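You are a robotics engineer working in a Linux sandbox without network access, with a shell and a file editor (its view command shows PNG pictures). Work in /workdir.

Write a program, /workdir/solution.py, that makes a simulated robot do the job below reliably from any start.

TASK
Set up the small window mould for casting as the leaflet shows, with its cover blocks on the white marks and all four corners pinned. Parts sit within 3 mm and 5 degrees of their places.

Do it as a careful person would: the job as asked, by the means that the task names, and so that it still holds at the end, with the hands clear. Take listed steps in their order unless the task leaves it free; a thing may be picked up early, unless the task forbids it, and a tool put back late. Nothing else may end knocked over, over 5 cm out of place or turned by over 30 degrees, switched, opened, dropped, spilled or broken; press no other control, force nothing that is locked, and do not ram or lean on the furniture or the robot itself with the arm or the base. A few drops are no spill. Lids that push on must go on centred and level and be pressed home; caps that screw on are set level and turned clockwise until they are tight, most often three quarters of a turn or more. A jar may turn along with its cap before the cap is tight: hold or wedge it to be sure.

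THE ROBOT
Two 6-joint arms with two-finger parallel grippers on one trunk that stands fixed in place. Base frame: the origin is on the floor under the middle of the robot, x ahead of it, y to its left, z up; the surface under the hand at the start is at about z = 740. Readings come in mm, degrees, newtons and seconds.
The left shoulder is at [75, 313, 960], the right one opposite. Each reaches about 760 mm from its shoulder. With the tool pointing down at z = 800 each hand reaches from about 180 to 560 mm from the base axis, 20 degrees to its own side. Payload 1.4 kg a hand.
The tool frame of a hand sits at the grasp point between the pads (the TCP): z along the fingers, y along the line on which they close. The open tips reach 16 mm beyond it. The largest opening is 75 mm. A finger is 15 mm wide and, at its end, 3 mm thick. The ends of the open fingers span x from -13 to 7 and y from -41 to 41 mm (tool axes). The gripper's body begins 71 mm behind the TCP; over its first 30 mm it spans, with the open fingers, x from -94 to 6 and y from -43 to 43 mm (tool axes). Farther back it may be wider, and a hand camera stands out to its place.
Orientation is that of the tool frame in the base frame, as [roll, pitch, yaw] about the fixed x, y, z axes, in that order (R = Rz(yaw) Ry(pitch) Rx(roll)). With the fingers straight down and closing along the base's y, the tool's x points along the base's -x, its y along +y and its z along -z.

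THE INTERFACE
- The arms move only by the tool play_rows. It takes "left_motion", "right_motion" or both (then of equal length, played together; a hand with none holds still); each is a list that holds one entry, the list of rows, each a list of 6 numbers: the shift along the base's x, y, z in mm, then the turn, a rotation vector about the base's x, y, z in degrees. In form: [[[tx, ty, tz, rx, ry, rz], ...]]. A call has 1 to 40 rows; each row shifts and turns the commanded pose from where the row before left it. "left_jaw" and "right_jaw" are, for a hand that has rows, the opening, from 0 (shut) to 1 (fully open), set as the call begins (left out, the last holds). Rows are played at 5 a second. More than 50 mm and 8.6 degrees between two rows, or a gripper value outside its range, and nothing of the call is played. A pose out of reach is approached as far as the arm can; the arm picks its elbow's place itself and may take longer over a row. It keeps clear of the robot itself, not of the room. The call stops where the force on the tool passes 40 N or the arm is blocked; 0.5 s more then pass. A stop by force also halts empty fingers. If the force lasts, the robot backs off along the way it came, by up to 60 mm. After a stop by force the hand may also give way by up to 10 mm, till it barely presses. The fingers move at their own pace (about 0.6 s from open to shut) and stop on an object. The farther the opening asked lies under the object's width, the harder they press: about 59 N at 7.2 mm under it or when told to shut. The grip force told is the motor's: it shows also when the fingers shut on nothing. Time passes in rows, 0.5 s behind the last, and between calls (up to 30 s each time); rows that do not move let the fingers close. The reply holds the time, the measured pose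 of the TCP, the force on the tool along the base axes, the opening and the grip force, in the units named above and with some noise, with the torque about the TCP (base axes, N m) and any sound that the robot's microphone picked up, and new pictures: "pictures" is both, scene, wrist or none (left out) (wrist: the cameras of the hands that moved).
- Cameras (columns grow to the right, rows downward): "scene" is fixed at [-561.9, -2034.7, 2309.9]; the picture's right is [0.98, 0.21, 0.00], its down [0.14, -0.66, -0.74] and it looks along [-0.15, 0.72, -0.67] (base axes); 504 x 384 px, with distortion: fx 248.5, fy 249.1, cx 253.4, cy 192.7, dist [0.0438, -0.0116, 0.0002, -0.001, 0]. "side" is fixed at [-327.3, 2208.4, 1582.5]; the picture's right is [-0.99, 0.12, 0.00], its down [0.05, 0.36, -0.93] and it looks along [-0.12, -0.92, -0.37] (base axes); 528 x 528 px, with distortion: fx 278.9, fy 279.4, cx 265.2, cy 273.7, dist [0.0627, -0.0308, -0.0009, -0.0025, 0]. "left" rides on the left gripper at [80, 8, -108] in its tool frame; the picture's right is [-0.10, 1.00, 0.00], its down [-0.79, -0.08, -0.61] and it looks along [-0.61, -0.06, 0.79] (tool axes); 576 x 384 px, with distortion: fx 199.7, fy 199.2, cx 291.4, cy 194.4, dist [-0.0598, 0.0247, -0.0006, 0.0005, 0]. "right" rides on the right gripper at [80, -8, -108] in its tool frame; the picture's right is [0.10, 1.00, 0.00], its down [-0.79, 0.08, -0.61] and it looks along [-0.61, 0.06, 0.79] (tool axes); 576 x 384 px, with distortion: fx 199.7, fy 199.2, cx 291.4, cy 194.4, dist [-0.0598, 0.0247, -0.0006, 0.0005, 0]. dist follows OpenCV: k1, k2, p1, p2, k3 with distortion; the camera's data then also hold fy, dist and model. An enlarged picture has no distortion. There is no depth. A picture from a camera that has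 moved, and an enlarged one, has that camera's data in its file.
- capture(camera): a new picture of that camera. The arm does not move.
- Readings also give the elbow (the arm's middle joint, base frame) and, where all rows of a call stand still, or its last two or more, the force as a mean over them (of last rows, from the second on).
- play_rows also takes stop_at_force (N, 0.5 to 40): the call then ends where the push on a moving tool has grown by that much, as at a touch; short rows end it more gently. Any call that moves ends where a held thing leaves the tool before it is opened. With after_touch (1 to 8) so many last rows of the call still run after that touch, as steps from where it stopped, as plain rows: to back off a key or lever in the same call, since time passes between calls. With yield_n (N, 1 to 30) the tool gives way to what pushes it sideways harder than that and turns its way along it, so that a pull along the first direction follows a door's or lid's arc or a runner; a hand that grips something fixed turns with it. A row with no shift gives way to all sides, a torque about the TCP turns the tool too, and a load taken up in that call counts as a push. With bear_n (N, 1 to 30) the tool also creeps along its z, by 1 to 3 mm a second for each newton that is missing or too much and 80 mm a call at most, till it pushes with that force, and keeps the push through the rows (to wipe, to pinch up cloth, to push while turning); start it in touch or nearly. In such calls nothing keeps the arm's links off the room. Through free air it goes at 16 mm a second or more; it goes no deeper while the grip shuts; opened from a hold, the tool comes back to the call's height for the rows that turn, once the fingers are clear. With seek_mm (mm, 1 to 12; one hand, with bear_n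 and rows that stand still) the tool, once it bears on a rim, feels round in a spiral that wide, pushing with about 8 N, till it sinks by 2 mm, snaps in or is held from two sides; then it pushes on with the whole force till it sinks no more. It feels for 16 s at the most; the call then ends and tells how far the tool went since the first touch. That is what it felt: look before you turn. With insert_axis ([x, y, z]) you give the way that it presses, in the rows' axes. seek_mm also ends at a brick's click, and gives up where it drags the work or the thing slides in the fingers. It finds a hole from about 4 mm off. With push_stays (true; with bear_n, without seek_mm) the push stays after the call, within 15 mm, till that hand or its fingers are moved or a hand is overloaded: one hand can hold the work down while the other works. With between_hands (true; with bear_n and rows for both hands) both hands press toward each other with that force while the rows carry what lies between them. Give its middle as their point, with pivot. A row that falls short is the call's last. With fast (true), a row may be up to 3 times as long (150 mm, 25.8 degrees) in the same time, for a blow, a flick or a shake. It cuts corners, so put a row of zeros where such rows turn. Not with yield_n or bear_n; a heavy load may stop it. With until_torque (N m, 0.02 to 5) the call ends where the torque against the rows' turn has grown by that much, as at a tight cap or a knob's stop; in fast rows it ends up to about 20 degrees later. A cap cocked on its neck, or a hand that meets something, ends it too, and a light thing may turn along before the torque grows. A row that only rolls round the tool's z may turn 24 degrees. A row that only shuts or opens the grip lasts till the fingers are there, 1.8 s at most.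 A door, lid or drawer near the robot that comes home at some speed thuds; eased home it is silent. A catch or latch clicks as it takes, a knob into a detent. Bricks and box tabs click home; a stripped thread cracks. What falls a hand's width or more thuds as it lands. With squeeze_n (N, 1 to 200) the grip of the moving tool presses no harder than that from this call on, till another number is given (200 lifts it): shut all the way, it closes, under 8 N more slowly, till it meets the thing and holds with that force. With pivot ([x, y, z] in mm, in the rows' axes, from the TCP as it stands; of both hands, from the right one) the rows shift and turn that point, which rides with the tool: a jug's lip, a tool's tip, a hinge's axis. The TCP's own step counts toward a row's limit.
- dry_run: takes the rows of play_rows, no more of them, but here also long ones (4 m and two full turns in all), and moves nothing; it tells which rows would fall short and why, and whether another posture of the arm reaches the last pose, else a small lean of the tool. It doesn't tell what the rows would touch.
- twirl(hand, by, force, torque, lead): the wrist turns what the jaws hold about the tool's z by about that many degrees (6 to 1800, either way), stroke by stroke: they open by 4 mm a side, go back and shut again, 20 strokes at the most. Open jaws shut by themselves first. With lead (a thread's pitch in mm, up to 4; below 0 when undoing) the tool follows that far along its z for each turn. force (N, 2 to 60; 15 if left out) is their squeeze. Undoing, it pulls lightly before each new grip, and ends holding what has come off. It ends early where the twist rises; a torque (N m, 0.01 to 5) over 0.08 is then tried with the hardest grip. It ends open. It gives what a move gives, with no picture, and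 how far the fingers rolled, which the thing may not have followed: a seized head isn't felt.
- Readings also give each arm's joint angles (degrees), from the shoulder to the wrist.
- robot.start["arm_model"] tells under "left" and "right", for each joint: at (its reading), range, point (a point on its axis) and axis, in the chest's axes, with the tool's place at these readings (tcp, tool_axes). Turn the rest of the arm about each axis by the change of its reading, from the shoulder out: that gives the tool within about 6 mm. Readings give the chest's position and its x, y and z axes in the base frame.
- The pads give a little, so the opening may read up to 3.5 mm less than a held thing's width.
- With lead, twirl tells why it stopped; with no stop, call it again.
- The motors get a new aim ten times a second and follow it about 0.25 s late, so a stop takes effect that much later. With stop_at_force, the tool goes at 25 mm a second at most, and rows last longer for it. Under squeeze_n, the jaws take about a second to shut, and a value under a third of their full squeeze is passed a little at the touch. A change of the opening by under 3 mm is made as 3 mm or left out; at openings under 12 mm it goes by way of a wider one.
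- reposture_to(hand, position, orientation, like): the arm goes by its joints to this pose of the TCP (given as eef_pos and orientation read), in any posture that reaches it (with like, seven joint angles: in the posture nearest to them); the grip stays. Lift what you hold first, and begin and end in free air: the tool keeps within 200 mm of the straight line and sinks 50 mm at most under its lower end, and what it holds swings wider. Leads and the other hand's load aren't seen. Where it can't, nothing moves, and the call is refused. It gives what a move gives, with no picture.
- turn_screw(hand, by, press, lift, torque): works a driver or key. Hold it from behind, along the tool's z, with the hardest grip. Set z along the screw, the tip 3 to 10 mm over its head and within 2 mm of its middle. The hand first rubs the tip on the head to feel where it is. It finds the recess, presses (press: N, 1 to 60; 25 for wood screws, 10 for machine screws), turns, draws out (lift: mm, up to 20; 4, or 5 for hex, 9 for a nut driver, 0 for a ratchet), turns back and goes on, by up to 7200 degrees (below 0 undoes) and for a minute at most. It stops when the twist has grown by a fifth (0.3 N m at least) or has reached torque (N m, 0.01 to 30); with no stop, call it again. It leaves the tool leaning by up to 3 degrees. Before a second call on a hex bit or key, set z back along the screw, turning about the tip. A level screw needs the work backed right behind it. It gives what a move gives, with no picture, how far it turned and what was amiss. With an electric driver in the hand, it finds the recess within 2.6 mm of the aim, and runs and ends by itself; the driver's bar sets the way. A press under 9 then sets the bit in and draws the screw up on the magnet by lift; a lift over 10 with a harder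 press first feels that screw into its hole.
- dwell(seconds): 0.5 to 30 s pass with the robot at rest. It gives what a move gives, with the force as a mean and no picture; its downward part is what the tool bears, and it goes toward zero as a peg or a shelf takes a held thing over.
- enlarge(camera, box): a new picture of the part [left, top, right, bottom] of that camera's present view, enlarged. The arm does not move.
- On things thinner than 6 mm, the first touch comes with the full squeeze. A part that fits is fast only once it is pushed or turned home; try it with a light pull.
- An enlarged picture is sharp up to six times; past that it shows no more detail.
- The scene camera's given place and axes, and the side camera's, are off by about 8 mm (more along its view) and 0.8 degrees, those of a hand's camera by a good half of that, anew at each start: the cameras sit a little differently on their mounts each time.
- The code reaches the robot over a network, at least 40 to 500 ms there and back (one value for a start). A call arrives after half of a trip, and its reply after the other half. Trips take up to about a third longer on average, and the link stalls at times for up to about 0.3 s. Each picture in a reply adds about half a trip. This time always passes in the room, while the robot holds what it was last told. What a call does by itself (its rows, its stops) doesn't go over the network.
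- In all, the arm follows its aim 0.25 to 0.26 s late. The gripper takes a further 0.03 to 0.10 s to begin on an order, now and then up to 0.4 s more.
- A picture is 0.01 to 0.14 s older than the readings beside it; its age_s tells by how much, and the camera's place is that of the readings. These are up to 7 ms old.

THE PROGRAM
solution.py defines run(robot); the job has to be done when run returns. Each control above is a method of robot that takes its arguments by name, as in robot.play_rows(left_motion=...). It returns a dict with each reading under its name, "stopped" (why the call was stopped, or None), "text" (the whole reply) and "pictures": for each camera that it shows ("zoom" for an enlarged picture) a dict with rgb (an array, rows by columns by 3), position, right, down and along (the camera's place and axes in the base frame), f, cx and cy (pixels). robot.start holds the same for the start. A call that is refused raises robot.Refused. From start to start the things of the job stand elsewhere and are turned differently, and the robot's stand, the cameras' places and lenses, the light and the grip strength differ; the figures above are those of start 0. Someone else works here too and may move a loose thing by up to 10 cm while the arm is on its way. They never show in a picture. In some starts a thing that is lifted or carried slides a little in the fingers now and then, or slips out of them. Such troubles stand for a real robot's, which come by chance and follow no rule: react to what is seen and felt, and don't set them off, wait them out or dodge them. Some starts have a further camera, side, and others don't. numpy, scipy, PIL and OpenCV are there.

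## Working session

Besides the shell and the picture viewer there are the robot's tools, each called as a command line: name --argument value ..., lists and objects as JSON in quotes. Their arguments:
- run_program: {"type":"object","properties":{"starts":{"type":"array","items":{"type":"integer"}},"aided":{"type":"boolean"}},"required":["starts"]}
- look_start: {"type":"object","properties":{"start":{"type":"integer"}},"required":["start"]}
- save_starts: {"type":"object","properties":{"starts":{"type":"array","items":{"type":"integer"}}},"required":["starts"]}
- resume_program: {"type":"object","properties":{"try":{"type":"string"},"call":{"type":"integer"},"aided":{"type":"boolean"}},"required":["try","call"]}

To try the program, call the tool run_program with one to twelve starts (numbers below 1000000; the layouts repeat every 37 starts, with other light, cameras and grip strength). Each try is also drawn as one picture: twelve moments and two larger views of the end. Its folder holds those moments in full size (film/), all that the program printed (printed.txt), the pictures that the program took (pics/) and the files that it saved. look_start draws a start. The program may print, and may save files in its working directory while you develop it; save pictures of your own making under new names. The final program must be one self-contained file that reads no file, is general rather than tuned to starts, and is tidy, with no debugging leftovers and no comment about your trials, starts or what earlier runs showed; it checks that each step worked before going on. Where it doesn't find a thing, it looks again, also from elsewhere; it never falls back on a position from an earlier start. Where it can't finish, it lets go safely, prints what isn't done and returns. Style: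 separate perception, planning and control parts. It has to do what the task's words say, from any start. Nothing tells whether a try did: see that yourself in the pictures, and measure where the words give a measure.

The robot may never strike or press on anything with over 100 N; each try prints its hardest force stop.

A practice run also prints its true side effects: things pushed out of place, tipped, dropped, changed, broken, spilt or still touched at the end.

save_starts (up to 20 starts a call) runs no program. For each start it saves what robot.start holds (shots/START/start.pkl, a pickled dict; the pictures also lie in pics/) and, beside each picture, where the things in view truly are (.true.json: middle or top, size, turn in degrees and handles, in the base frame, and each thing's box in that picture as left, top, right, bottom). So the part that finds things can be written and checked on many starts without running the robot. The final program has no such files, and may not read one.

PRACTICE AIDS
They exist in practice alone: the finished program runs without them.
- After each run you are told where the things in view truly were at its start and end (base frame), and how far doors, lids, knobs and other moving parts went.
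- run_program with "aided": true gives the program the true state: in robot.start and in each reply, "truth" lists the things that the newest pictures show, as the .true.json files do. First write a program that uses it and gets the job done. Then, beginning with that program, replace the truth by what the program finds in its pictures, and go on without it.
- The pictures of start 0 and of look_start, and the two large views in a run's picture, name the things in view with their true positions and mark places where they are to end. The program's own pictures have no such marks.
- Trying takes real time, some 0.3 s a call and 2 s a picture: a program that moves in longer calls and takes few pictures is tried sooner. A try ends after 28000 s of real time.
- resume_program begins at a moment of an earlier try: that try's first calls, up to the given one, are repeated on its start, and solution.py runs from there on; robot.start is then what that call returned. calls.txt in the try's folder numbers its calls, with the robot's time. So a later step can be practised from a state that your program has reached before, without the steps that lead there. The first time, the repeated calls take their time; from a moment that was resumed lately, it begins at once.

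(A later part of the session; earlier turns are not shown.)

```bash
cd /workdir && cat src/l_job.py
```

```text
# ============================================================================ the job: moving the parts

class Missing(Trouble):
    """A thing is not where it was thought to be."""

    def __init__(self, thing):
        super().__init__(f'a {thing.kind.name} is not where it was')
        self.thing = thing


class Worker(Scout):
    """Carries out Moves, and measures by sight before, during and after each."""

    DRAG_PUSH = 3.0

    def sight(self, shot, thing, cov, starts=None):
        """Measures the thing in a shot, as far as that shows it. Returns its covariance."""
        if shot is None or shot.shows(carry(thing.pose, thing.kind.outline), self.things, thing).mean() < 0.06:
            return cov
        before = thing.pose
        fit, cov = measure(shot, thing, self.things, cov, starts)
        if fit.support < (0.35 if thing.kind.shape.endless else 0.45):
            thing.pose = before
            raise Missing(thing)
        return cov

    def inspect(self, hand, thing):
        """Looks closely at both ends of a long thing, to learn where it lies along its length and which way round."""
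        self.sight(self.look_at(hand, thing), thing, spread_of((3, 3, 0.3, 0.3, 0.3, 2)), rival_poses(thing, (0, -12, 12, -25, 25)))

    def widest_jaw(self, hand, thing, tool, width):
        """The widest useful opening with which the fingers come to and go from this pose."""
        room, near = self.room(hand, thing), np.array([tool @ shift(z=-lead) for lead in (0, LEAD / 2, LEAD)])
        gaps = {jaw: room.gaps(near, hand_balls(jaw)).min() for jaw in width + JAW_PLAY + np.array([0, 4, 9])}
        return max(jaw for jaw, gap in gaps.items() if gap > min(gaps[width + JAW_PLAY], 5) - 0.5)

    def approach(self, move, ready):
        """Takes the hand to the pose `ready`, measures the thing from there and returns the tool's pose on it."""
        hand, thing = move.hand, move.thing
        self.go(hand, hand.joints(ready))
        hand.settle(ready, tries=1)
        shot = self.look(hand, thing.features if thing.kind.small else ())
        sigmas = (3, 3, 0.3, 0.3, 0.3, 8) if thing.kind.small else (1, 3, 0.3, 0.3, 0.3, 1)
        self.sight(shot, thing, spread_of(sigmas, rot('z', yaw_of(thing.pose))))
        hand.believe(shot.camera)
        return thing.pose @ move.grasp.tool

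    def pick(self, move):
        hand, thing, grasp = move.hand, move.thing, move.grasp
        jaw = self.widest_jaw(hand, thing, move.start @ grasp.tool, grasp.width)
        hand.set_jaw(jaw)
        tool = self.approach(move, move.start @ grasp.tool @ shift(z=-LEAD))
        hand.settle(tool @ shift(z=-0.7 * LEAD), tolerance=1.5, tries=2)
        hand.glide(way(tool @ shift(z=-0.7 * LEAD), tool))
        rise = entry_of(thing) + HOVER
        if not hand.close_on(thing, grasp):
            self.let_go(hand, jaw)
            raise Missing(thing)
        lift = np.array([tool] * 3 + list(way(tool, shift(z=rise) @ tool)))
        hand.glide(lift, hand.weight * np.maximum(1 - np.arange(1, len(lift) + 1) / 4, 0), rest=4)

    def size_up(self, move, slack):
        """Measures how the thing sits in the fingers, with the other camera too if the hand's own is not enough.

        slack scales how far it may have slid.
        """
        hand, thing, other = move.hand, move.thing, self.other(move.hand)
        shot = self.look(hand, thing.features if thing.kind.small else ())
        if thing.kind.shape.endless or move.goal is None:
            return
        A, camera_cov, shot.cov = adjoint(shift(*-thing.centre) @ shot.camera), shot.cov, np.zeros((6, 6))
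        cov = slack ** 2 * spread_of((1.3, 0.6, 1.6, 1, 2, 1) if thing.kind.small else (4, 1, 3, 1.5, 4, 1.5), hand.tool[:3, :3])
        with contextlib.suppress(Missing):
            cov = self.sight(shot, thing, cov)
        cov = cov + A @ camera_cov @ A.T
        if doubt(cov) > 0.9 + 0.5 * thing.kind.small or slack > 1.5:
            with contextlib.suppress(Missing):
                shot = self.look_at(other, thing, cov, (300, 430), 70)
                self.sight(shot, thing, 1.5 * cov + spread_of([0.5 * slack] * 6), rival_poses(thing, (0, -8, 8), turned=False))
            self.park(other)
        hand.grip = inv(hand.tool) @ thing.pose

    def put(self, move):
        """Sets the held thing down. A part that has to be pressed home is let go only once it is seated."""
        hand, thing, kind = move.hand, move.thing, move.thing.kind
        poses, press = way_in(move, self.things), kind.press if move.goal is not None else min(kind.press, 1)
        self.go(hand, hand.joints(poses[0] @ inv(hand.grip)))
        for attempt in range(4):
            hand.settle(poses[0] @ inv(hand.grip), tolerance=1.5, tries=2)
            self.size_up(move, 1 + 0.7 * attempt)
            tools = poses @ inv(hand.grip)
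            hand.settle(tools[0], tries=3)
            if self.lower(hand, tools, press) or move.goal is None or (attempt and not press):
                break
            hand.glide(way(hand.tool, tools[0]), rest=4)
        else:
            raise Trouble(f'a {kind.name} does not go into its place')
        thing.pose = poses[-1]
        self.let_go(hand, self.widest_jaw(hand, thing, tools[-1], move.grasp.width))

    def lower(self, hand, tools, press):
        """Takes the held thing down through the tool poses. Tells whether it got there."""
        if not press:
            hand.glide(way(*tools[:-1], shift(z=1) @ tools[-1]), rest=3)
            bias = hand.bias
            seated = hand.settle(shift(z=1) @ tools[-1], tries=4)[2] > -2.5
            hand.bias = hand.bias if seated else bias
            return seated
        hand.glide(way(*tools, pace=2), rest=6)
        hand.glide(np.array([tools[-1]] * 6), np.linspace(0, hand.weight + press, 6))
        seated = hand.tools(hand.q, hand.weight + press)[2, 3] < tools[-1][2, 3] + 2.5
        hand.glide(np.array([tools[-1]] * 4), np.linspace(hand.weight + press, hand.weight * seated, 4), rest=3)
        return seated

    def let_go(self, hand, jaw):
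        hand.held = None
        hand.set_jaw(jaw)
        poses = way(hand.tool, hand.tool @ shift(z=-LEAD), pace=3.5)
        hand.glide(poses, rest=4, dither=np.linspace(0.3, 1.2, len(poses)))

    def drag(self, move):
        hand = move.hand
        hand.set_jaw(0, squeeze=10)
        tool = self.approach(move, shift(z=20) @ move.start @ move.grasp.tool)
        end = move.end @ inv(move.start) @ tool
        hand.settle(shift(z=8) @ tool, tolerance=1.2, tries=3)
        down, along, up = way(shift(z=8) @ tool, tool), way(tool, end), way(end, shift(z=20) @ end)
        pushes = np.r_[np.zeros(len(down)), np.linspace(0, 1, 6), np.ones(len(along)), np.linspace(1, 0, 4), np.zeros(len(up))]
        hand.glide(np.array([*down, *[tool] * 6, *along, *[end] * 4, *up]), self.DRAG_PUSH * pushes, rest=4)
        move.thing.pose = move.end
        hand.set_jaw(4)

    def check(self, hand, thing, rise, close_by=False, turned=False):
        """Measures a thing where it should rest; it may stand higher by about `rise`."""
        cov = spread_of((2.5, 2.5, rise, 0.7, 0.7, 5) if thing.kind.small else (2.5, 2.5, rise, rise / 2, rise / 2, 0.7))
        if thing.kind.small and close_by:
            with contextlib.suppress(Missing):
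                cov = self.sight(self.look(hand, thing.features), thing, cov, rival_poses(thing, turned=turned))
        for _ in range(2):
            if doubt(cov) > 0.9:
                cov = self.sight(self.look_at(hand, thing, cov), thing, cov, rival_poses(thing, turned=turned))

    def carry_out(self, move):
        thing = move.thing
        self.take_turn(move.hand)
        thing.pose, thing.goal = move.start, None
        if move.grasp.width == 0:
            self.drag(move)
            raise Missing(thing)
        self.pick(move)
        self.put(move)
        seat = move.entry and not thing.kind.shape.endless
        self.check(move.hand, thing, 1.5 if seat else 0.3, close_by=True, turned=move.grasp.rough and thing.kind.small)


class Job(Worker):
    """Builds up the mould in the leaflet's order, and sets right what goes wrong on the way."""

    def __init__(self, robot):
        super().__init__(robot)
        self.planner, self.move, self.lost, self.doubtful = Planner(self), None, [], []
        self.setbacks = collections.Counter()

    def due_kind(self):
        return next((kind for kind in STEPS if self.open_goals(kind)), None)

    def lose(self, thing):
        if thing in self.things:
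            self.things.remove(thing)
            self.lost.append(thing)

    def doubt_around(self, place, reach):
        """Notes the loosely seated parts that something at this place may have shifted."""
        self.doubtful += [t for t in self.things if t.goal is not None and not t.kind.press and t not in self.doubtful
                          and norm(carry(t.pose, t.kind.outline)[:, :2] - place[:2], axis=1).min() < reach]

    def judge(self, thing, goal, strict):
        """Books the thing as in its place if it is near enough, else as bound for it."""
        distance, angle = thing.misfit(goal)
        good = distance < (2.0 if strict else 2.7) and angle < (3.0 if strict else 4.2)
        thing.goal, thing.bound_for = goal if good else None, goal
        return good

    def back_off(self, hand):
        """Takes a hand that was stopped a little way into the open, and takes up its position anew."""
        balls, tool, room = self.balls(hand), hand.tool, self.room(hand)
        ways = [way(tool, shift(*25 * heading) @ tool) for heading in (Z, -tool[:3, 2], unit(Z + X), unit(Z - X), unit(Z + Y), unit(Z - Y), X)]
        ways = [poses for poses in ways if slack(hand.joints(poses)).min() > 0.5]
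        if ways:
            hand.glide(max(ways, key=lambda poses: room.gaps(poses, balls, cap=10).sum()), rest=3)
        hand.resync()

    def free_hands(self):
        """Brings both hands, empty, into free air. What a hand still holds goes back to where it came from."""
        for hand in self.hands:
            if hand.held and not hand.still_holds():
                self.lose(hand.held)
                self.doubt_around(hand.held.centre, hand.held.kind.radius + 60)
                hand.held = None
            if hand.adrift:
                self.doubt_around(hand.tool[:3, 3], 60)
                self.back_off(hand)
        for hand in (hand for hand in self.hands if hand.held):
            self.take_turn(hand)
            self.put(self.move._replace(end=self.move.start, entry=entry_of(Thing(hand.held.kind, self.move.start)), goal=None))

    def review(self):
        """Looks for what is lost, and again at what may have shifted."""
        while self.lost:
            self.search_near(self.lost.pop())
        while self.doubtful:
            thing = self.doubtful.pop()
            if thing.goal is not None and thing in self.things:
                hand = self.nearest_hands(thing.centre)[0]
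                self.take_turn(hand)
                self.check(hand, thing, 0.3)
                self.judge(thing, thing.goal, strict=False)

    def advance(self, kind):
        """Makes one move towards filling the goals of this kind."""
        if all(thing.goal is not None for thing in self.all_of(kind)):
            self.setbacks[kind] += 4
            self.take_stock(self.survey({}), kind, kind.rests[:1] + kind.stored)
            return
        move = self.planner.next_move(kind)
        if move and not move.thing.kind.small:
            self.take_turn(move.hand)
            self.inspect(move.hand, move.thing)
            move = self.planner.next_move(kind, move.thing)
        if move is None:
            self.setbacks[kind] += 4
            raise Trouble(f'no {kind.name} can be taken to its place')
        self.move = move
        self.carry_out(move)
        if move.goal is not None and not self.judge(move.thing, move.goal, strict=self.setbacks[kind] < 2):
            raise Trouble(f'a {kind.name} is off its place')
        if move.thing.kind is ROD:
            self.doubt_around(move.thing.centre, 100)

    def work(self):
        """Goes on until all is done or one step has had too many setbacks."""
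        for _ in range(120):
            try:
                self.free_hands()
                self.review()
                self.move = None
                if self.due_kind() is None:
                    return
                self.advance(self.due_kind())
            except Trouble as trouble:
                print(trouble)
                self.setbacks[self.due_kind()] += 1
                if isinstance(trouble, Missing):
                    self.lose(trouble.thing)
                elif self.move and self.move.grasp.width:
                    self.planner.shun(self.move)
            if self.setbacks[self.due_kind()] > MOST_SETBACKS:
                return

    def leave(self):
        """Lets go of what is still held, as low as it can be put, and takes the hands clear."""
        with contextlib.suppress(Trouble):
            self.free_hands()
        for hand in self.hands:
            with contextlib.suppress(Trouble):
                if hand.held:
                    self.lower(hand, np.array([hand.tool, shift(z=TABLE - carry(hand.held.pose, hand.held.kind.outline)[:, 2].min()) @ hand.tool]), 1)
                    self.let_go(hand, hand.opening + 2 * JAW_PLAY)
        for hand in self.hands:
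            with contextlib.suppress(Trouble):
                self.park(hand)


MOST_SETBACKS = 14


def finish(job):
    job.work()
    job.leave()
    for kind in STEPS:
        if job.open_goals(kind):
            print(f'Not done: {len(job.open_goals(kind))} of {len(kind.goals)} x {kind.name}')


def run(robot):
    job = Job(robot)
    job.start_up()
    finish(job)
```

```bash
cd /workdir && cat src/i_plan.py src/j_control.py
```

```text
# ============================================================================ planning: grasps and moves

Move = collections.namedtuple('Move', 'risk hand thing grasp start end entry goal')
Move.__doc__ = """A hand takes a thing from pose start to pose end, which it first meets at the height `entry`.

With a grasp of no width, the shut fingertips press on the thing and drag it there.
"""

LEAD = 35.0         # the empty hand comes and goes this far along its fingers
HOVER = 12.0        # a held thing is measured this high above where it first meets the mould
MOVE_RISK = 3.0     # what any move counts, on the scale of the risks below
DRAG_RISK = 4.0
TIP_CORNERS = np.array([(6, 0, 15.5, 1), (-6.5, 0, 15.5, 1)])
HAND_CORNERS = np.array([(x, y, z, 1) for x, wide, z in ((-94, 43, -68), (102, 10, -113)) for y in (wide, -wide)])


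@functools.cache
def usable_grasps(kind):
    """The grasps in which the hand clears the thing itself, as one Grasp of arrays."""
    good = []
    for grasp in kind.grasps:
        balls = hand_balls(grasp.width + JAW_PLAY)
        if (kind.shape.distance(carry(grasp.tool, balls[:, :3])) - balls[:, 3]).min() > 2:
            good.append(grasp)
    return Grasp(*(np.array(column) for column in zip(*good)))


def grasp_risks(hand, room, kind, pose, entry, chosen):
    """For each grasp, the risk of using it on a thing that rests at this pose, and the best of the thing's symmetries.

    A fingertip may just brush the table. Without a room, this is a quick and hopeful estimate from the arm's reach.
    """
    grasps = usable_grasps(kind)
    tools = pose @ kind.symmetries[:, None] @ grasps.tool
    tips = (tools[..., 2, :] @ TIP_CORNERS.T).min(-1) - np.abs(tools[..., 2, 1]) * (grasps.width / 2 + 2.5) - TABLE
    lowest = np.minimum(tips + 2, (tools[..., 2, :] @ HAND_CORNERS.T).min(-1) - TABLE)
    index = np.nonzero((tools[..., 2, 2] < -0.35) & (lowest > 1) & chosen)
    tools, widths, tight = tools[index], grasps.width[index[1]], np.exp(-lowest[index] / 1.8)
    spare = slack(backward(hand.side, inv(hand.model.stand) @ tools) - hand.model.x[6:12]) + 1
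    for poses in (tools, tools @ shift(z=-LEAD), moved(tools, (entry + HOVER) * Z)) if room else ():
        for width in np.unique(widths):
            some = np.flatnonzero((spare > 1.5) & (tight < 0.65) & (widths == width))
            if len(some):
                qs = hand.model.joints(poses[some])
                sag = gravity_torques(qs, [(5, kind.kg, FLANGE[:3, 3])]) / hand.STIFFNESS
                spare[some] = np.minimum.reduce([spare[some], slack(qs), slack(qs - sag) + 1])
                balls = hand_balls(width + JAW_PLAY)
                gaps = np.minimum(room.gaps(poses[some], balls, cap=12, floor=False), body_gaps(hand.side, qs - sag, balls, 12))
                tight[some] += np.exp(-np.maximum(gaps, 0) / 1.8)
    risks = np.full(lowest.shape, np.inf)
    risk = 4 * tight + 3 * np.exp(-np.maximum(spare, 0) / 3) + 1 + tools[:, 2, 2]
    risks[index] = np.where((spare > 1.5) & (tight < 0.65), risk, np.inf)
    return risks.min(0), risks.argmin(0)


class Stand:
    """A pose in which a thing rests or could rest, with the risks of all grasps of both hands there."""

    def __init__(self, rooms, kind, pose, entry, goal=None, chosen=(True, True)):
        self.hands, self.pose, self.entry, self.goal = list(rooms), pose, entry, goal
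        found = [grasp_risks(hand, rooms[hand], kind, pose, entry, some) for hand, some in zip(rooms, chosen)]
        self.risks, self.symmetry = (np.array(column) for column in zip(*found))
        if goal is not None:
            self.risks[:, usable_grasps(kind).rough] = np.inf

    def move_to(self, end, thing, extra=0.0):
        """The least risky Move from here to another Stand."""
        kind, grasps = thing.kind, usable_grasps(thing.kind)
        risks = MOVE_RISK + self.risks + end.risks + grasps.cost + extra
        h, g = np.unravel_index(np.argmin(risks), risks.shape)
        start, finish = (stand.pose @ kind.symmetries[stand.symmetry[h, g]] for stand in (self, end))
        return Move(risks[h, g], self.hands[h], thing, Grasp(*(column[g] for column in grasps)), start, finish, end.entry, end.goal)


def free_places(kind, rest, room, is_bare, rng, count):
    """Random poses in which a thing could be set down to rest so, on the bench or on the mould's plate."""
    size = 40 * count
    places = np.c_[rng.uniform((-190, -520), (370, 520), (size, 2)), np.zeros(size)]
    yaws = np.where(rng.uniform(size=size) < 0.5, rng.uniform(0, 360, size), 90 * rng.integers(4, size=size))
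    rest = shift(*-carry(rest, kind.centre)[:2]) @ rest
    poses = np.array([flat(*place, yaw) @ rest for place, yaw in zip(places, yaws)])
    feet = (poses[:, :2, :3] @ kind.outline.T + poses[:, :2, 3:]).transpose(0, 2, 1)
    on_plate = (np.abs(feet) < (146, 181)).all((1, 2))
    poses[~on_plate, 2, 3] += TABLE
    free = room.gaps(moved(poses, 12 * Z), held_balls(kind, IDENTITY), cap=13) > 11.5
    return poses[free & (on_plate | (is_bare(feet).mean(1) > 0.8))][:count]


def entry_of(thing):
    """How far a thing has to rise to come clear of what it rests in."""
    if is_standing_pin(thing):
        return PIN.entry
    in_mould = any(norm(thing.centre - carry(goal, thing.kind.centre)) < 20 for goal in thing.kind.goals)
    return thing.kind.entry if in_mould else 6.0


def obstacle_over(thing, others, lowest):
    """One of the others that the thing would meet on rising straight up, from `lowest` mm above its pose on."""
    for rise, other in itertools.product(np.arange(lowest, entry_of(thing) + HOVER, 6), others):
        if other is not thing and other.centre[2] > thing.centre[2] + lowest - 25 * (lowest == 0):
            if distances_between(Thing(thing.kind, shift(z=rise) @ thing.pose), other).min() < (5 if lowest == 0 and other.goal is None else 0.5):
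                return other
    return None


def by_way_of(spots, thing, start, end, rooms, extra, chosen, direct=True):
    """The first Move on the safest way from Stand to Stand, on which the thing may be set down at spots and taken anew.

    Spots are rated hopefully until they come to lie on the best way. Returns None if there is no way.
    """
    stands = [Stand(dict.fromkeys(rooms), thing.kind, *spot, chosen=chosen) for spot in spots] + [end]
    risks, cost = np.array([stand.risks for stand in stands]), MOVE_RISK + usable_grasps(thing.kind).cost
    toll = np.array([norm(pose[:2, 3]) / 400 + (entry == 0) for pose, entry in spots])
    unchecked, last = np.r_[np.ones(len(spots), bool), False], len(spots)
    for count in range(200):
        left = np.r_[np.full(last, np.inf), 0]
        for _ in range(4):
            onward = (risks + left[:, None, None]).min(0) + cost
            left[:-1] = (risks[:-1] + onward).min((1, 2)) + toll + unchecked[:-1] * count / 8
        totals = (start.risks + extra + cost + risks).min((1, 2)) + left
        chain = [np.argmin(totals if direct else totals[:-1])]
        if not np.isfinite(totals[chain[0]]):
            return None
        while chain[-1] != last:
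            chain.append(np.argmin((risks[chain[-1]] + cost + risks).min((1, 2)) + left))
        if not unchecked[chain].any():
            return start.move_to(stands[chain[0]], thing, extra)._replace(risk=totals[chain[0]])
        for k in (k for k in chain if unchecked[k]):
            stands[k] = Stand(rooms, thing.kind, *spots[k], chosen=chosen)
            risks[k], unchecked[k] = stands[k].risks, False
    return None


def fingertip_on(point, turns):
    """Tool poses, one for each turn, in which the lowest edge of the shut fingertips lies on a point."""
    corners = box(-6.5, 6, -3, 3, 16, 16)[::2] @ turns.transpose(0, 2, 1)
    weights = np.exp(-corners[..., 2:] / 0.7 + corners[..., 2:].min(1, keepdims=True) / 0.7)
    return np.array([frame(R, point - tip) for R, tip in zip(turns, (weights * corners).sum(1) / weights.sum(1))])


def plan_drag(thing, rooms):
    """The Move that drags a small thing to where it is the easiest to grasp, or None."""
    kind, best = thing.kind, None
    top = np.r_[carry(thing.pose, kind.middle)[:2], carry(thing.pose, kind.painted.corners)[:, 2].max()]
    ends = []
    for heading, length in itertools.product(range(0, 360, 20), (30, 55, 85)):
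        by = rot('z', heading) @ X * length
        path = np.array([shift(*by * share) @ thing.pose for share in np.linspace(0, 1, 9)])
        gaps = next(iter(rooms.values())).gaps(path, held_balls(kind, IDENTITY), cap=8, floor=False)
        if gaps.min() > gaps[0] - 1 and gaps[-1] > 7 and is_possible(Thing(kind, path[-1]), ()):
            ends.append((by, (Stand(rooms, kind, path[-1], 6.0).risks + usable_grasps(kind).cost).min() + length / 60))
    for hand, (by, later) in itertools.product(rooms, sorted(ends, key=lambda end: end[1])[:8]):
        heading = np.degrees(np.arctan2(*(top - hand.model.shoulder_place)[1::-1]))
        tools = fingertip_on(top - 2 * unit(by), np.array([
            tool_turn(heading + yaw, lean) @ rot('z', spin)
            for yaw in (-24, -12, 0, 12, 24) for lean in (0, 20, 40, 50, 57, 63, 68) for spin in (-90, 0, 90)]))
        tools = tools[slack(hand.model.joints(tools)) > 2]
        if len(tools):
            stations = [moved(tools, offset) for offset in (20 * Z, 0 * Z, by / 2, by)]
            spare = np.min([slack(hand.model.joints(poses)) for poses in stations], axis=0)
            gaps = np.min([rooms[hand].gaps(poses, hand_balls(0), cap=12) for poses in stations], axis=0)
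            risks = np.where((spare > 2) & (gaps > 2), 3 * np.exp(-np.abs(spare) / 4) + 4 * np.exp(-np.abs(gaps) / 3), np.inf)
            risks += DRAG_RISK + later + 1 + tools[:, 2, 2]
            if risks.min() < (best.risk if best else np.inf):
                grasp = Grasp(inv(thing.pose) @ tools[risks.argmin()], 0, True, 0.0)
                best = Move(risks.min(), hand, thing, grasp, thing.pose, shift(*by) @ thing.pose, 0.0, None)
    return best


class Planner:
    """Chooses the next Move in the room that a Scout keeps. Grasps like those that have failed count as riskier."""

    def __init__(self, scout):
        self.scout, self.dislike = scout, {kind: np.zeros((2, len(usable_grasps(kind).cost))) for kind in STEPS}

    def shun(self, move):
        alike = norm(usable_grasps(move.thing.kind).tool[:, :3, :3] - move.grasp.tool[:3, :3], axis=(1, 2)) < 0.3
        self.dislike[move.thing.kind][self.scout.hands.index(move.hand)] += 0.3 + 1.2 * alike

    def rooms(self, thing):
        return {hand: self.scout.room(hand, thing, parked=True) for hand in self.scout.hands}

    def next_move(self, kind, only=None):
        """A Move towards filling the goals of a kind, or None. What is in the way is taken away first."""
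        goals, loose = self.scout.open_goals(kind), [t for t in self.scout.all_of(kind) if t.goal is None]
        others = [t for t in self.scout.things if t.kind in STEPS and (t.goal is None or STEPS.index(t.kind) > STEPS.index(kind))]
        blocking = [t for t in (obstacle_over(Thing(kind, goal), others, 0) for goal in goals) if t]
        due = [t for t in loose if t is only] or blocking or [t for t in loose if any(t.bound_for is goal for goal in goals)]
        thing = due[0] if due else min(loose, key=lambda t: obstacle_over(t, others, 3) is not None)
        for _ in range(3):
            cover = obstacle_over(thing, others, 3)
            thing, due = (cover, [cover]) if cover else (thing, due)
        if thing.kind is not kind:
            return self.roundabout(thing, thing.goal if thing.goal is not None else thing.kind.goals[0], direct=False)
        free = [goal for goal in goals if obstacle_over(Thing(kind, goal), [t for t in others if t is not thing], 0) is None]
        if not free:
            return self.roundabout(thing, goals[0], direct=False)
        return (due and self.towards([thing], [goal for goal in free if goal is thing.bound_for])
                or due and self.towards([thing], free)
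                or self.towards([t for t in loose if obstacle_over(t, others, 3) is None], free))

    def towards(self, things, goals):
        """The next Move that one of the things makes towards one of the goals: the hardest goal first, if all can be filled."""
        options = []
        for thing in things:
            kind, rooms = thing.kind, self.rooms(thing)
            start = Stand(rooms, kind, thing.pose, entry_of(thing))
            ends = [Stand(rooms, kind, goal, kind.entry, goal) for goal in goals]
            options.append([(start.move_to(end, thing, self.dislike[kind]), (start.risks + usable_grasps(kind).cost).min()) for end in ends])
        direct = [min(column, key=lambda option: (min(option[0].risk, 2 * MOVE_RISK + 2), option[1]))[0] for column in zip(*options)]
        for move in sorted(direct, key=lambda move: move.risk * (1 if len(things) < len(goals) else -1)):
            move.thing.bound_for, best = move.goal, move
            if move.risk > 2 * MOVE_RISK + 2:
                best = self.roundabout(move.thing, move.goal)
            if best:
                return best
            move.thing.bound_for = None
        return None

    def roundabout(self, thing, goal, direct=True):
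        """The first Move on a way to the goal that leads over other places, or None."""
        kind, rooms, extra = thing.kind, self.rooms(thing), self.dislike[thing.kind]
        start, end = Stand(rooms, kind, thing.pose, entry_of(thing)), Stand(rooms, kind, goal, kind.entry, goal)
        room, best = next(iter(rooms.values())), None
        if np.isfinite(start.risks.min() + end.risks.min()):
            spots = [(other, kind.entry) for other in self.scout.open_goals(kind) if other is not goal and kind.shape.endless and direct]
            for rests, chosen in ((kind.rests[:1], np.isfinite(start.risks) | np.isfinite(end.risks)), (kind.rests, (True, True))):
                places = [pose for rest in rests for pose in free_places(kind, rest, room, self.scout.is_bare, self.scout.rng, 500 // len(rests))]
                spots += [(pose, 0.0) for pose in places if direct or (np.abs(pose[:2, 3]) > (150, 185)).any()]
                best = by_way_of(spots, thing, start, end, rooms, extra, chosen, direct)
                if best:
                    break
        awkward = (start.risks + extra + usable_grasps(kind).cost).min()
        drag = kind.small and not is_standing_pin(thing) and awkward > DRAG_RISK + 2 and plan_drag(thing, rooms)
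        return drag if drag and drag.risk < awkward else best


def drift(thing, point):
    """How far, sideways, a part in the mould has a point of it from where its goal would have it."""
    return (carry(thing.pose @ inv(thing.goal), point) - point) * (1, 1, 0)


def way_in(move, things):
    """The poses through which a held thing goes down into its place, from the one at which it is measured.

    Long walls lean on their dowels from inside, which leaves the most room between them. A short wall
    has a millimetre to spare, so it dips one end in first and feels along to the long wall with it.
    """
    kind, end = move.thing.kind, move.end
    walls = {k: [t for t in things if t.kind is k and t.goal is not None] for k in (LONG_WALL, SHORT_WALL)}
    top = shift(z=move.entry + HOVER)
    if move.goal is None:
        return np.array([top @ end, end])
    if kind is LONG_WALL:
        return np.array([top @ end, shift(z=6) @ end, end @ shift(y=1.2)])
    if kind is SHORT_WALL:
        end = shift(*np.mean([drift(wall, end[:3, 3]) for wall in walls[LONG_WALL]], axis=0)) @ end
        dips = [(-3, 65, 3), (-3, 50, 3), (1.5, 50, 3), (2.5, 50, 3), (2, 44, 0.5), (0, 38, 0), (0, 0, 0)]
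        return np.array([end @ frame(rot('y', tilt), (x, 0, z)) for x, z, tilt in dips])
    if kind is PIN:
        wall = min(walls[SHORT_WALL], key=lambda wall: norm(wall.centre - end[:3, 3]))
        end = shift(*drift(wall, end[:3, 3])) @ end
    return np.array([top @ end, end])

# ============================================================================ control: one hand

class Trouble(Exception):
    """A step did not go as planned."""


class Hand:
    """Moves one arm and takes its pictures. Poses are true ones in the world; q are joint readings.

    The joints stick, so slow moves carry a dither that is just strong enough to free them.
    """

    DITHER, DITHER_PER_TORQUE = np.array([0.55, 0.35, -0.62, 0.46, 0.5, 0.38]), np.array([0, 0.095, 0, 0, 0, 0])
    STIFFNESS = np.array([1.4, 1.4, 1.4, 0.17, 0.17, 0.17])
    FULL_OPENING = 75.0

    def __init__(self, robot, side):
        self.robot, self.side = robot, side
        self.held, self.grip, self.held_width, self.nudge, self.wood = None, None, 0.0, np.eye(4), []
        self._read(robot.start)
        self.model = ArmModel(side, inv(self.reading) @ camera_pose(robot.start['pictures'][side]))
        self.aim, self.bias, self.adrift = self.reading, np.zeros(6), True

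    def _read(self, reply):
        turn = Rotation.from_euler('xyz', reply[self.side + '_orientation'], degrees=True)
        self.reading = frame(turn.as_matrix(), reply[self.side + '_eef_pos'])
        self.q, self.opening = backward(self.side, self.reading), reply[self.side + '_opening']
        self.posture = [float(angle) for angle in reply[self.side + '_joint angles']]
        self._place_held()
        return reply

    def _place_held(self):
        if self.held:
            self.held.pose = self.tool @ self.grip

    @property
    def weight(self):
        return 9.81 * self.held.kind.kg if self.held else 0.0

    def load(self, q, push=0.0):
        """The joint torques from what is held, while it or else the fingertips bear down on something with `push` N."""
        force = self.weight - np.asarray(push, float)[..., None]
        if not force.any():
            return np.zeros(q.shape)
        place = FLANGE @ sided(self.side, self.grip @ shift(*self.held.kind.centre) if self.held else shift(z=15))
        return force * gravity_torques(q, [(5, 1 / 9.81, place[:3, 3])])

    def tools(self, q, push=0.0):
        """Tool poses for joint readings; nudge is what the last picture added to the arm's model."""
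        return self.nudge @ self.model.tool(q, self.load(q, push))

    @property
    def tool(self):
        return self.tools(self.q)

    def believe(self, camera):
        """Takes the camera to be at this pose, for as long as the hand stays near."""
        self.nudge = camera @ inv(self.tool @ self.model.seat) @ self.nudge
        self._place_held()

    def joints(self, poses, push=0.0):
        poses = inv(self.nudge) @ poses
        qs = self.model.joints(poses)
        load = self.load(qs, push)
        return self.model.joints(poses, load) if load.any() else qs

    def _play(self, aims):
        """Sends the arm through joint aims, one row each, or several where a step is too long for a row."""
        rows = []
        for pose in forward(self.side, aims):
            for part in way(self.aim, pose, pace=34) if norm(step(self.aim, pose) * (1, 1, 1, 6, 6, 6)) > 48 else [pose]:
                row = step(self.aim, part).round(1)
                self.aim = stepped(self.aim, row)
                rows.append(row.tolist())
        for first in range(0, len(rows), 40):
            reply = self._read(self.robot.play_rows(**{self.side + '_motion': [rows[first:first + 40]]}))
            stopped = reply['stopped'] or ('out of reach' in reply['text'] and 'it does not get any farther')
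            if stopped or (self.held and not self.still_holds()):
                self.aim, self.adrift = self.reading, True
                raise Trouble(f'the {self.side} arm stopped: ' + (stopped or 'its fingers are empty'))

    def _aims(self, qs, push=0.0):
        return qs + self.bias - self.load(qs, push) / self.STIFFNESS

    def _dithered(self, aims, strength, rest):
        """The aims, with `rest` more rows at the last, shaken by a dither that dies away at the end."""
        aims = np.vstack([aims, np.tile(aims[-1], (rest, 1))])
        strength = np.r_[strength * np.ones(len(aims) - rest), np.linspace(1.2, 0.8, rest - 2), 0.45, 0]
        torques = np.abs(gravity_torques(aims, LINK_MASSES) + self.load(aims))
        beat = (-1.0) ** np.arange(len(aims)) * strength
        return aims + beat[:, None] * (self.DITHER + self.DITHER_PER_TORQUE * torques)

    def resync(self):
        """Gives the arm, in free air, an absolute pose to hold, so that later rows add up from a known place."""
        aim = forward(self.side, self._aims(self.q))
        place, turn = aim[:3, 3].round(1), Rotation.from_matrix(aim[:3, :3]).as_euler('xyz', degrees=True).round(1)
        self._read(self.robot.reposture_to(hand=self.side, position=place.tolist(), orientation=turn.tolist(), like=self.posture))
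        self.aim, self.adrift = frame(Rotation.from_euler('xyz', turn, degrees=True).as_matrix(), place), False

    def travel(self, qs, gaps, rest=3):
        """Follows a route, the slower the less room there is."""
        aims = np.vstack([backward(self.side, self.aim), self._aims(qs[1:])])
        sizes = stride(forward(self.side, aims), aims) + 1e-3
        pace = np.interp(np.minimum(gaps[1:], gaps[:-1]), (8, 15, Room.ROOMY), (4, 8, 22 if self.held else 32))
        way = np.cumsum(sizes) - sizes / 2
        pace = np.minimum(pace, 7 + 0.4 * np.minimum(way, sizes.sum() - way))
        pace = (pace + 0.4 * np.abs(way[:, None] - way)).min(1)
        clock = np.r_[0, np.cumsum(sizes / pace)]
        ticks = np.linspace(0, clock[-1], int(clock[-1]) + 2)[1:]
        rows = np.stack([np.interp(ticks, clock, column) for column in aims.T], 1)
        self._play(self._dithered(rows, np.interp(np.interp(ticks, clock[1:], pace), (8, 12), (1.1, 0)), rest))

    def glide(self, poses, push=0.0, rest=8, dither=1.2):
        """A slow move with one row for each pose."""
        qs = self.joints(poses, push)
        if slack(qs).min() < 0.5:
            raise Trouble(f'a pose is out of the {self.side} arm\'s reach')
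        self._play(self._dithered(self._aims(qs, push), dither, rest))

    def settle(self, pose, tolerance=0.9, tries=5):
        """Comes to rest at a pose close by, in free air. Returns what is left of the way there."""
        for attempt in range(tries):
            self.glide(pose[None], rest=13)
            self.bias = self.bias + (self.joints(pose) - self.q) * (0.8 if attempt == 0 else 0.5)
            miss = step(self.tool, pose)
            if norm(miss[:3] * (1, 1, 0.6)) < tolerance and norm(miss[3:]) < tolerance / 2:
                break
        return miss

    def _stand_still(self, **options):
        return self._read(self.robot.play_rows(**{self.side + '_motion': [[[0.0] * 6] * 2]}, **options))

    def set_jaw(self, width, squeeze=200):
        self._stand_still(squeeze_n=squeeze, **{self.side + '_jaw': min(width / self.FULL_OPENING, 1.0)})

    def close_on(self, thing, grasp):
        """Shuts the fingers. Tells whether they stand as they would on the thing, which then counts as held."""
        self.set_jaw(0, thing.kind.squeeze)
        if max(grasp.width * (0.55 if grasp.rough else 1) - 3.8, 1.0) < self.opening < grasp.width + 1.5 + 3 * grasp.rough:
            self.held, self.grip, self.held_width = thing, inv(grasp.tool), self.opening
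            self._place_held()
        return self.held is not None

    def still_holds(self):
        return self.opening > 0.4 * self.held_width

    def shoot(self, focus=()):
        """A Shot from here, with an enlarged picture of each group of points in focus."""
        pictures = [self._stand_still(pictures='wrist')['pictures'][self.side]]
        camera, view = self.tool @ self.model.seat, View(pictures[0])
        size = np.array([view.width, view.height])
        for points in focus:
            local = carry(inv(camera), points)
            pixels = view.project(local[view.shows(local)])
            if len(pixels):
                half = size / 2 * max(((np.ptp(pixels, axis=0) + 30) / size).max(), 0.22)
                middle = np.clip((pixels.min(0) + pixels.max(0)) / 2, half, size - half)
                if half[0] < 0.36 * size[0]:
                    corners = np.r_[middle - half, middle + half].round().astype(int).tolist()
                    pictures.append(self.robot.enlarge(camera=self.side, box=corners)['pictures']['zoom'])
        return Shot(pictures, camera, self.model.camera_spread(self.q), self.model.seat, self.opening)
```

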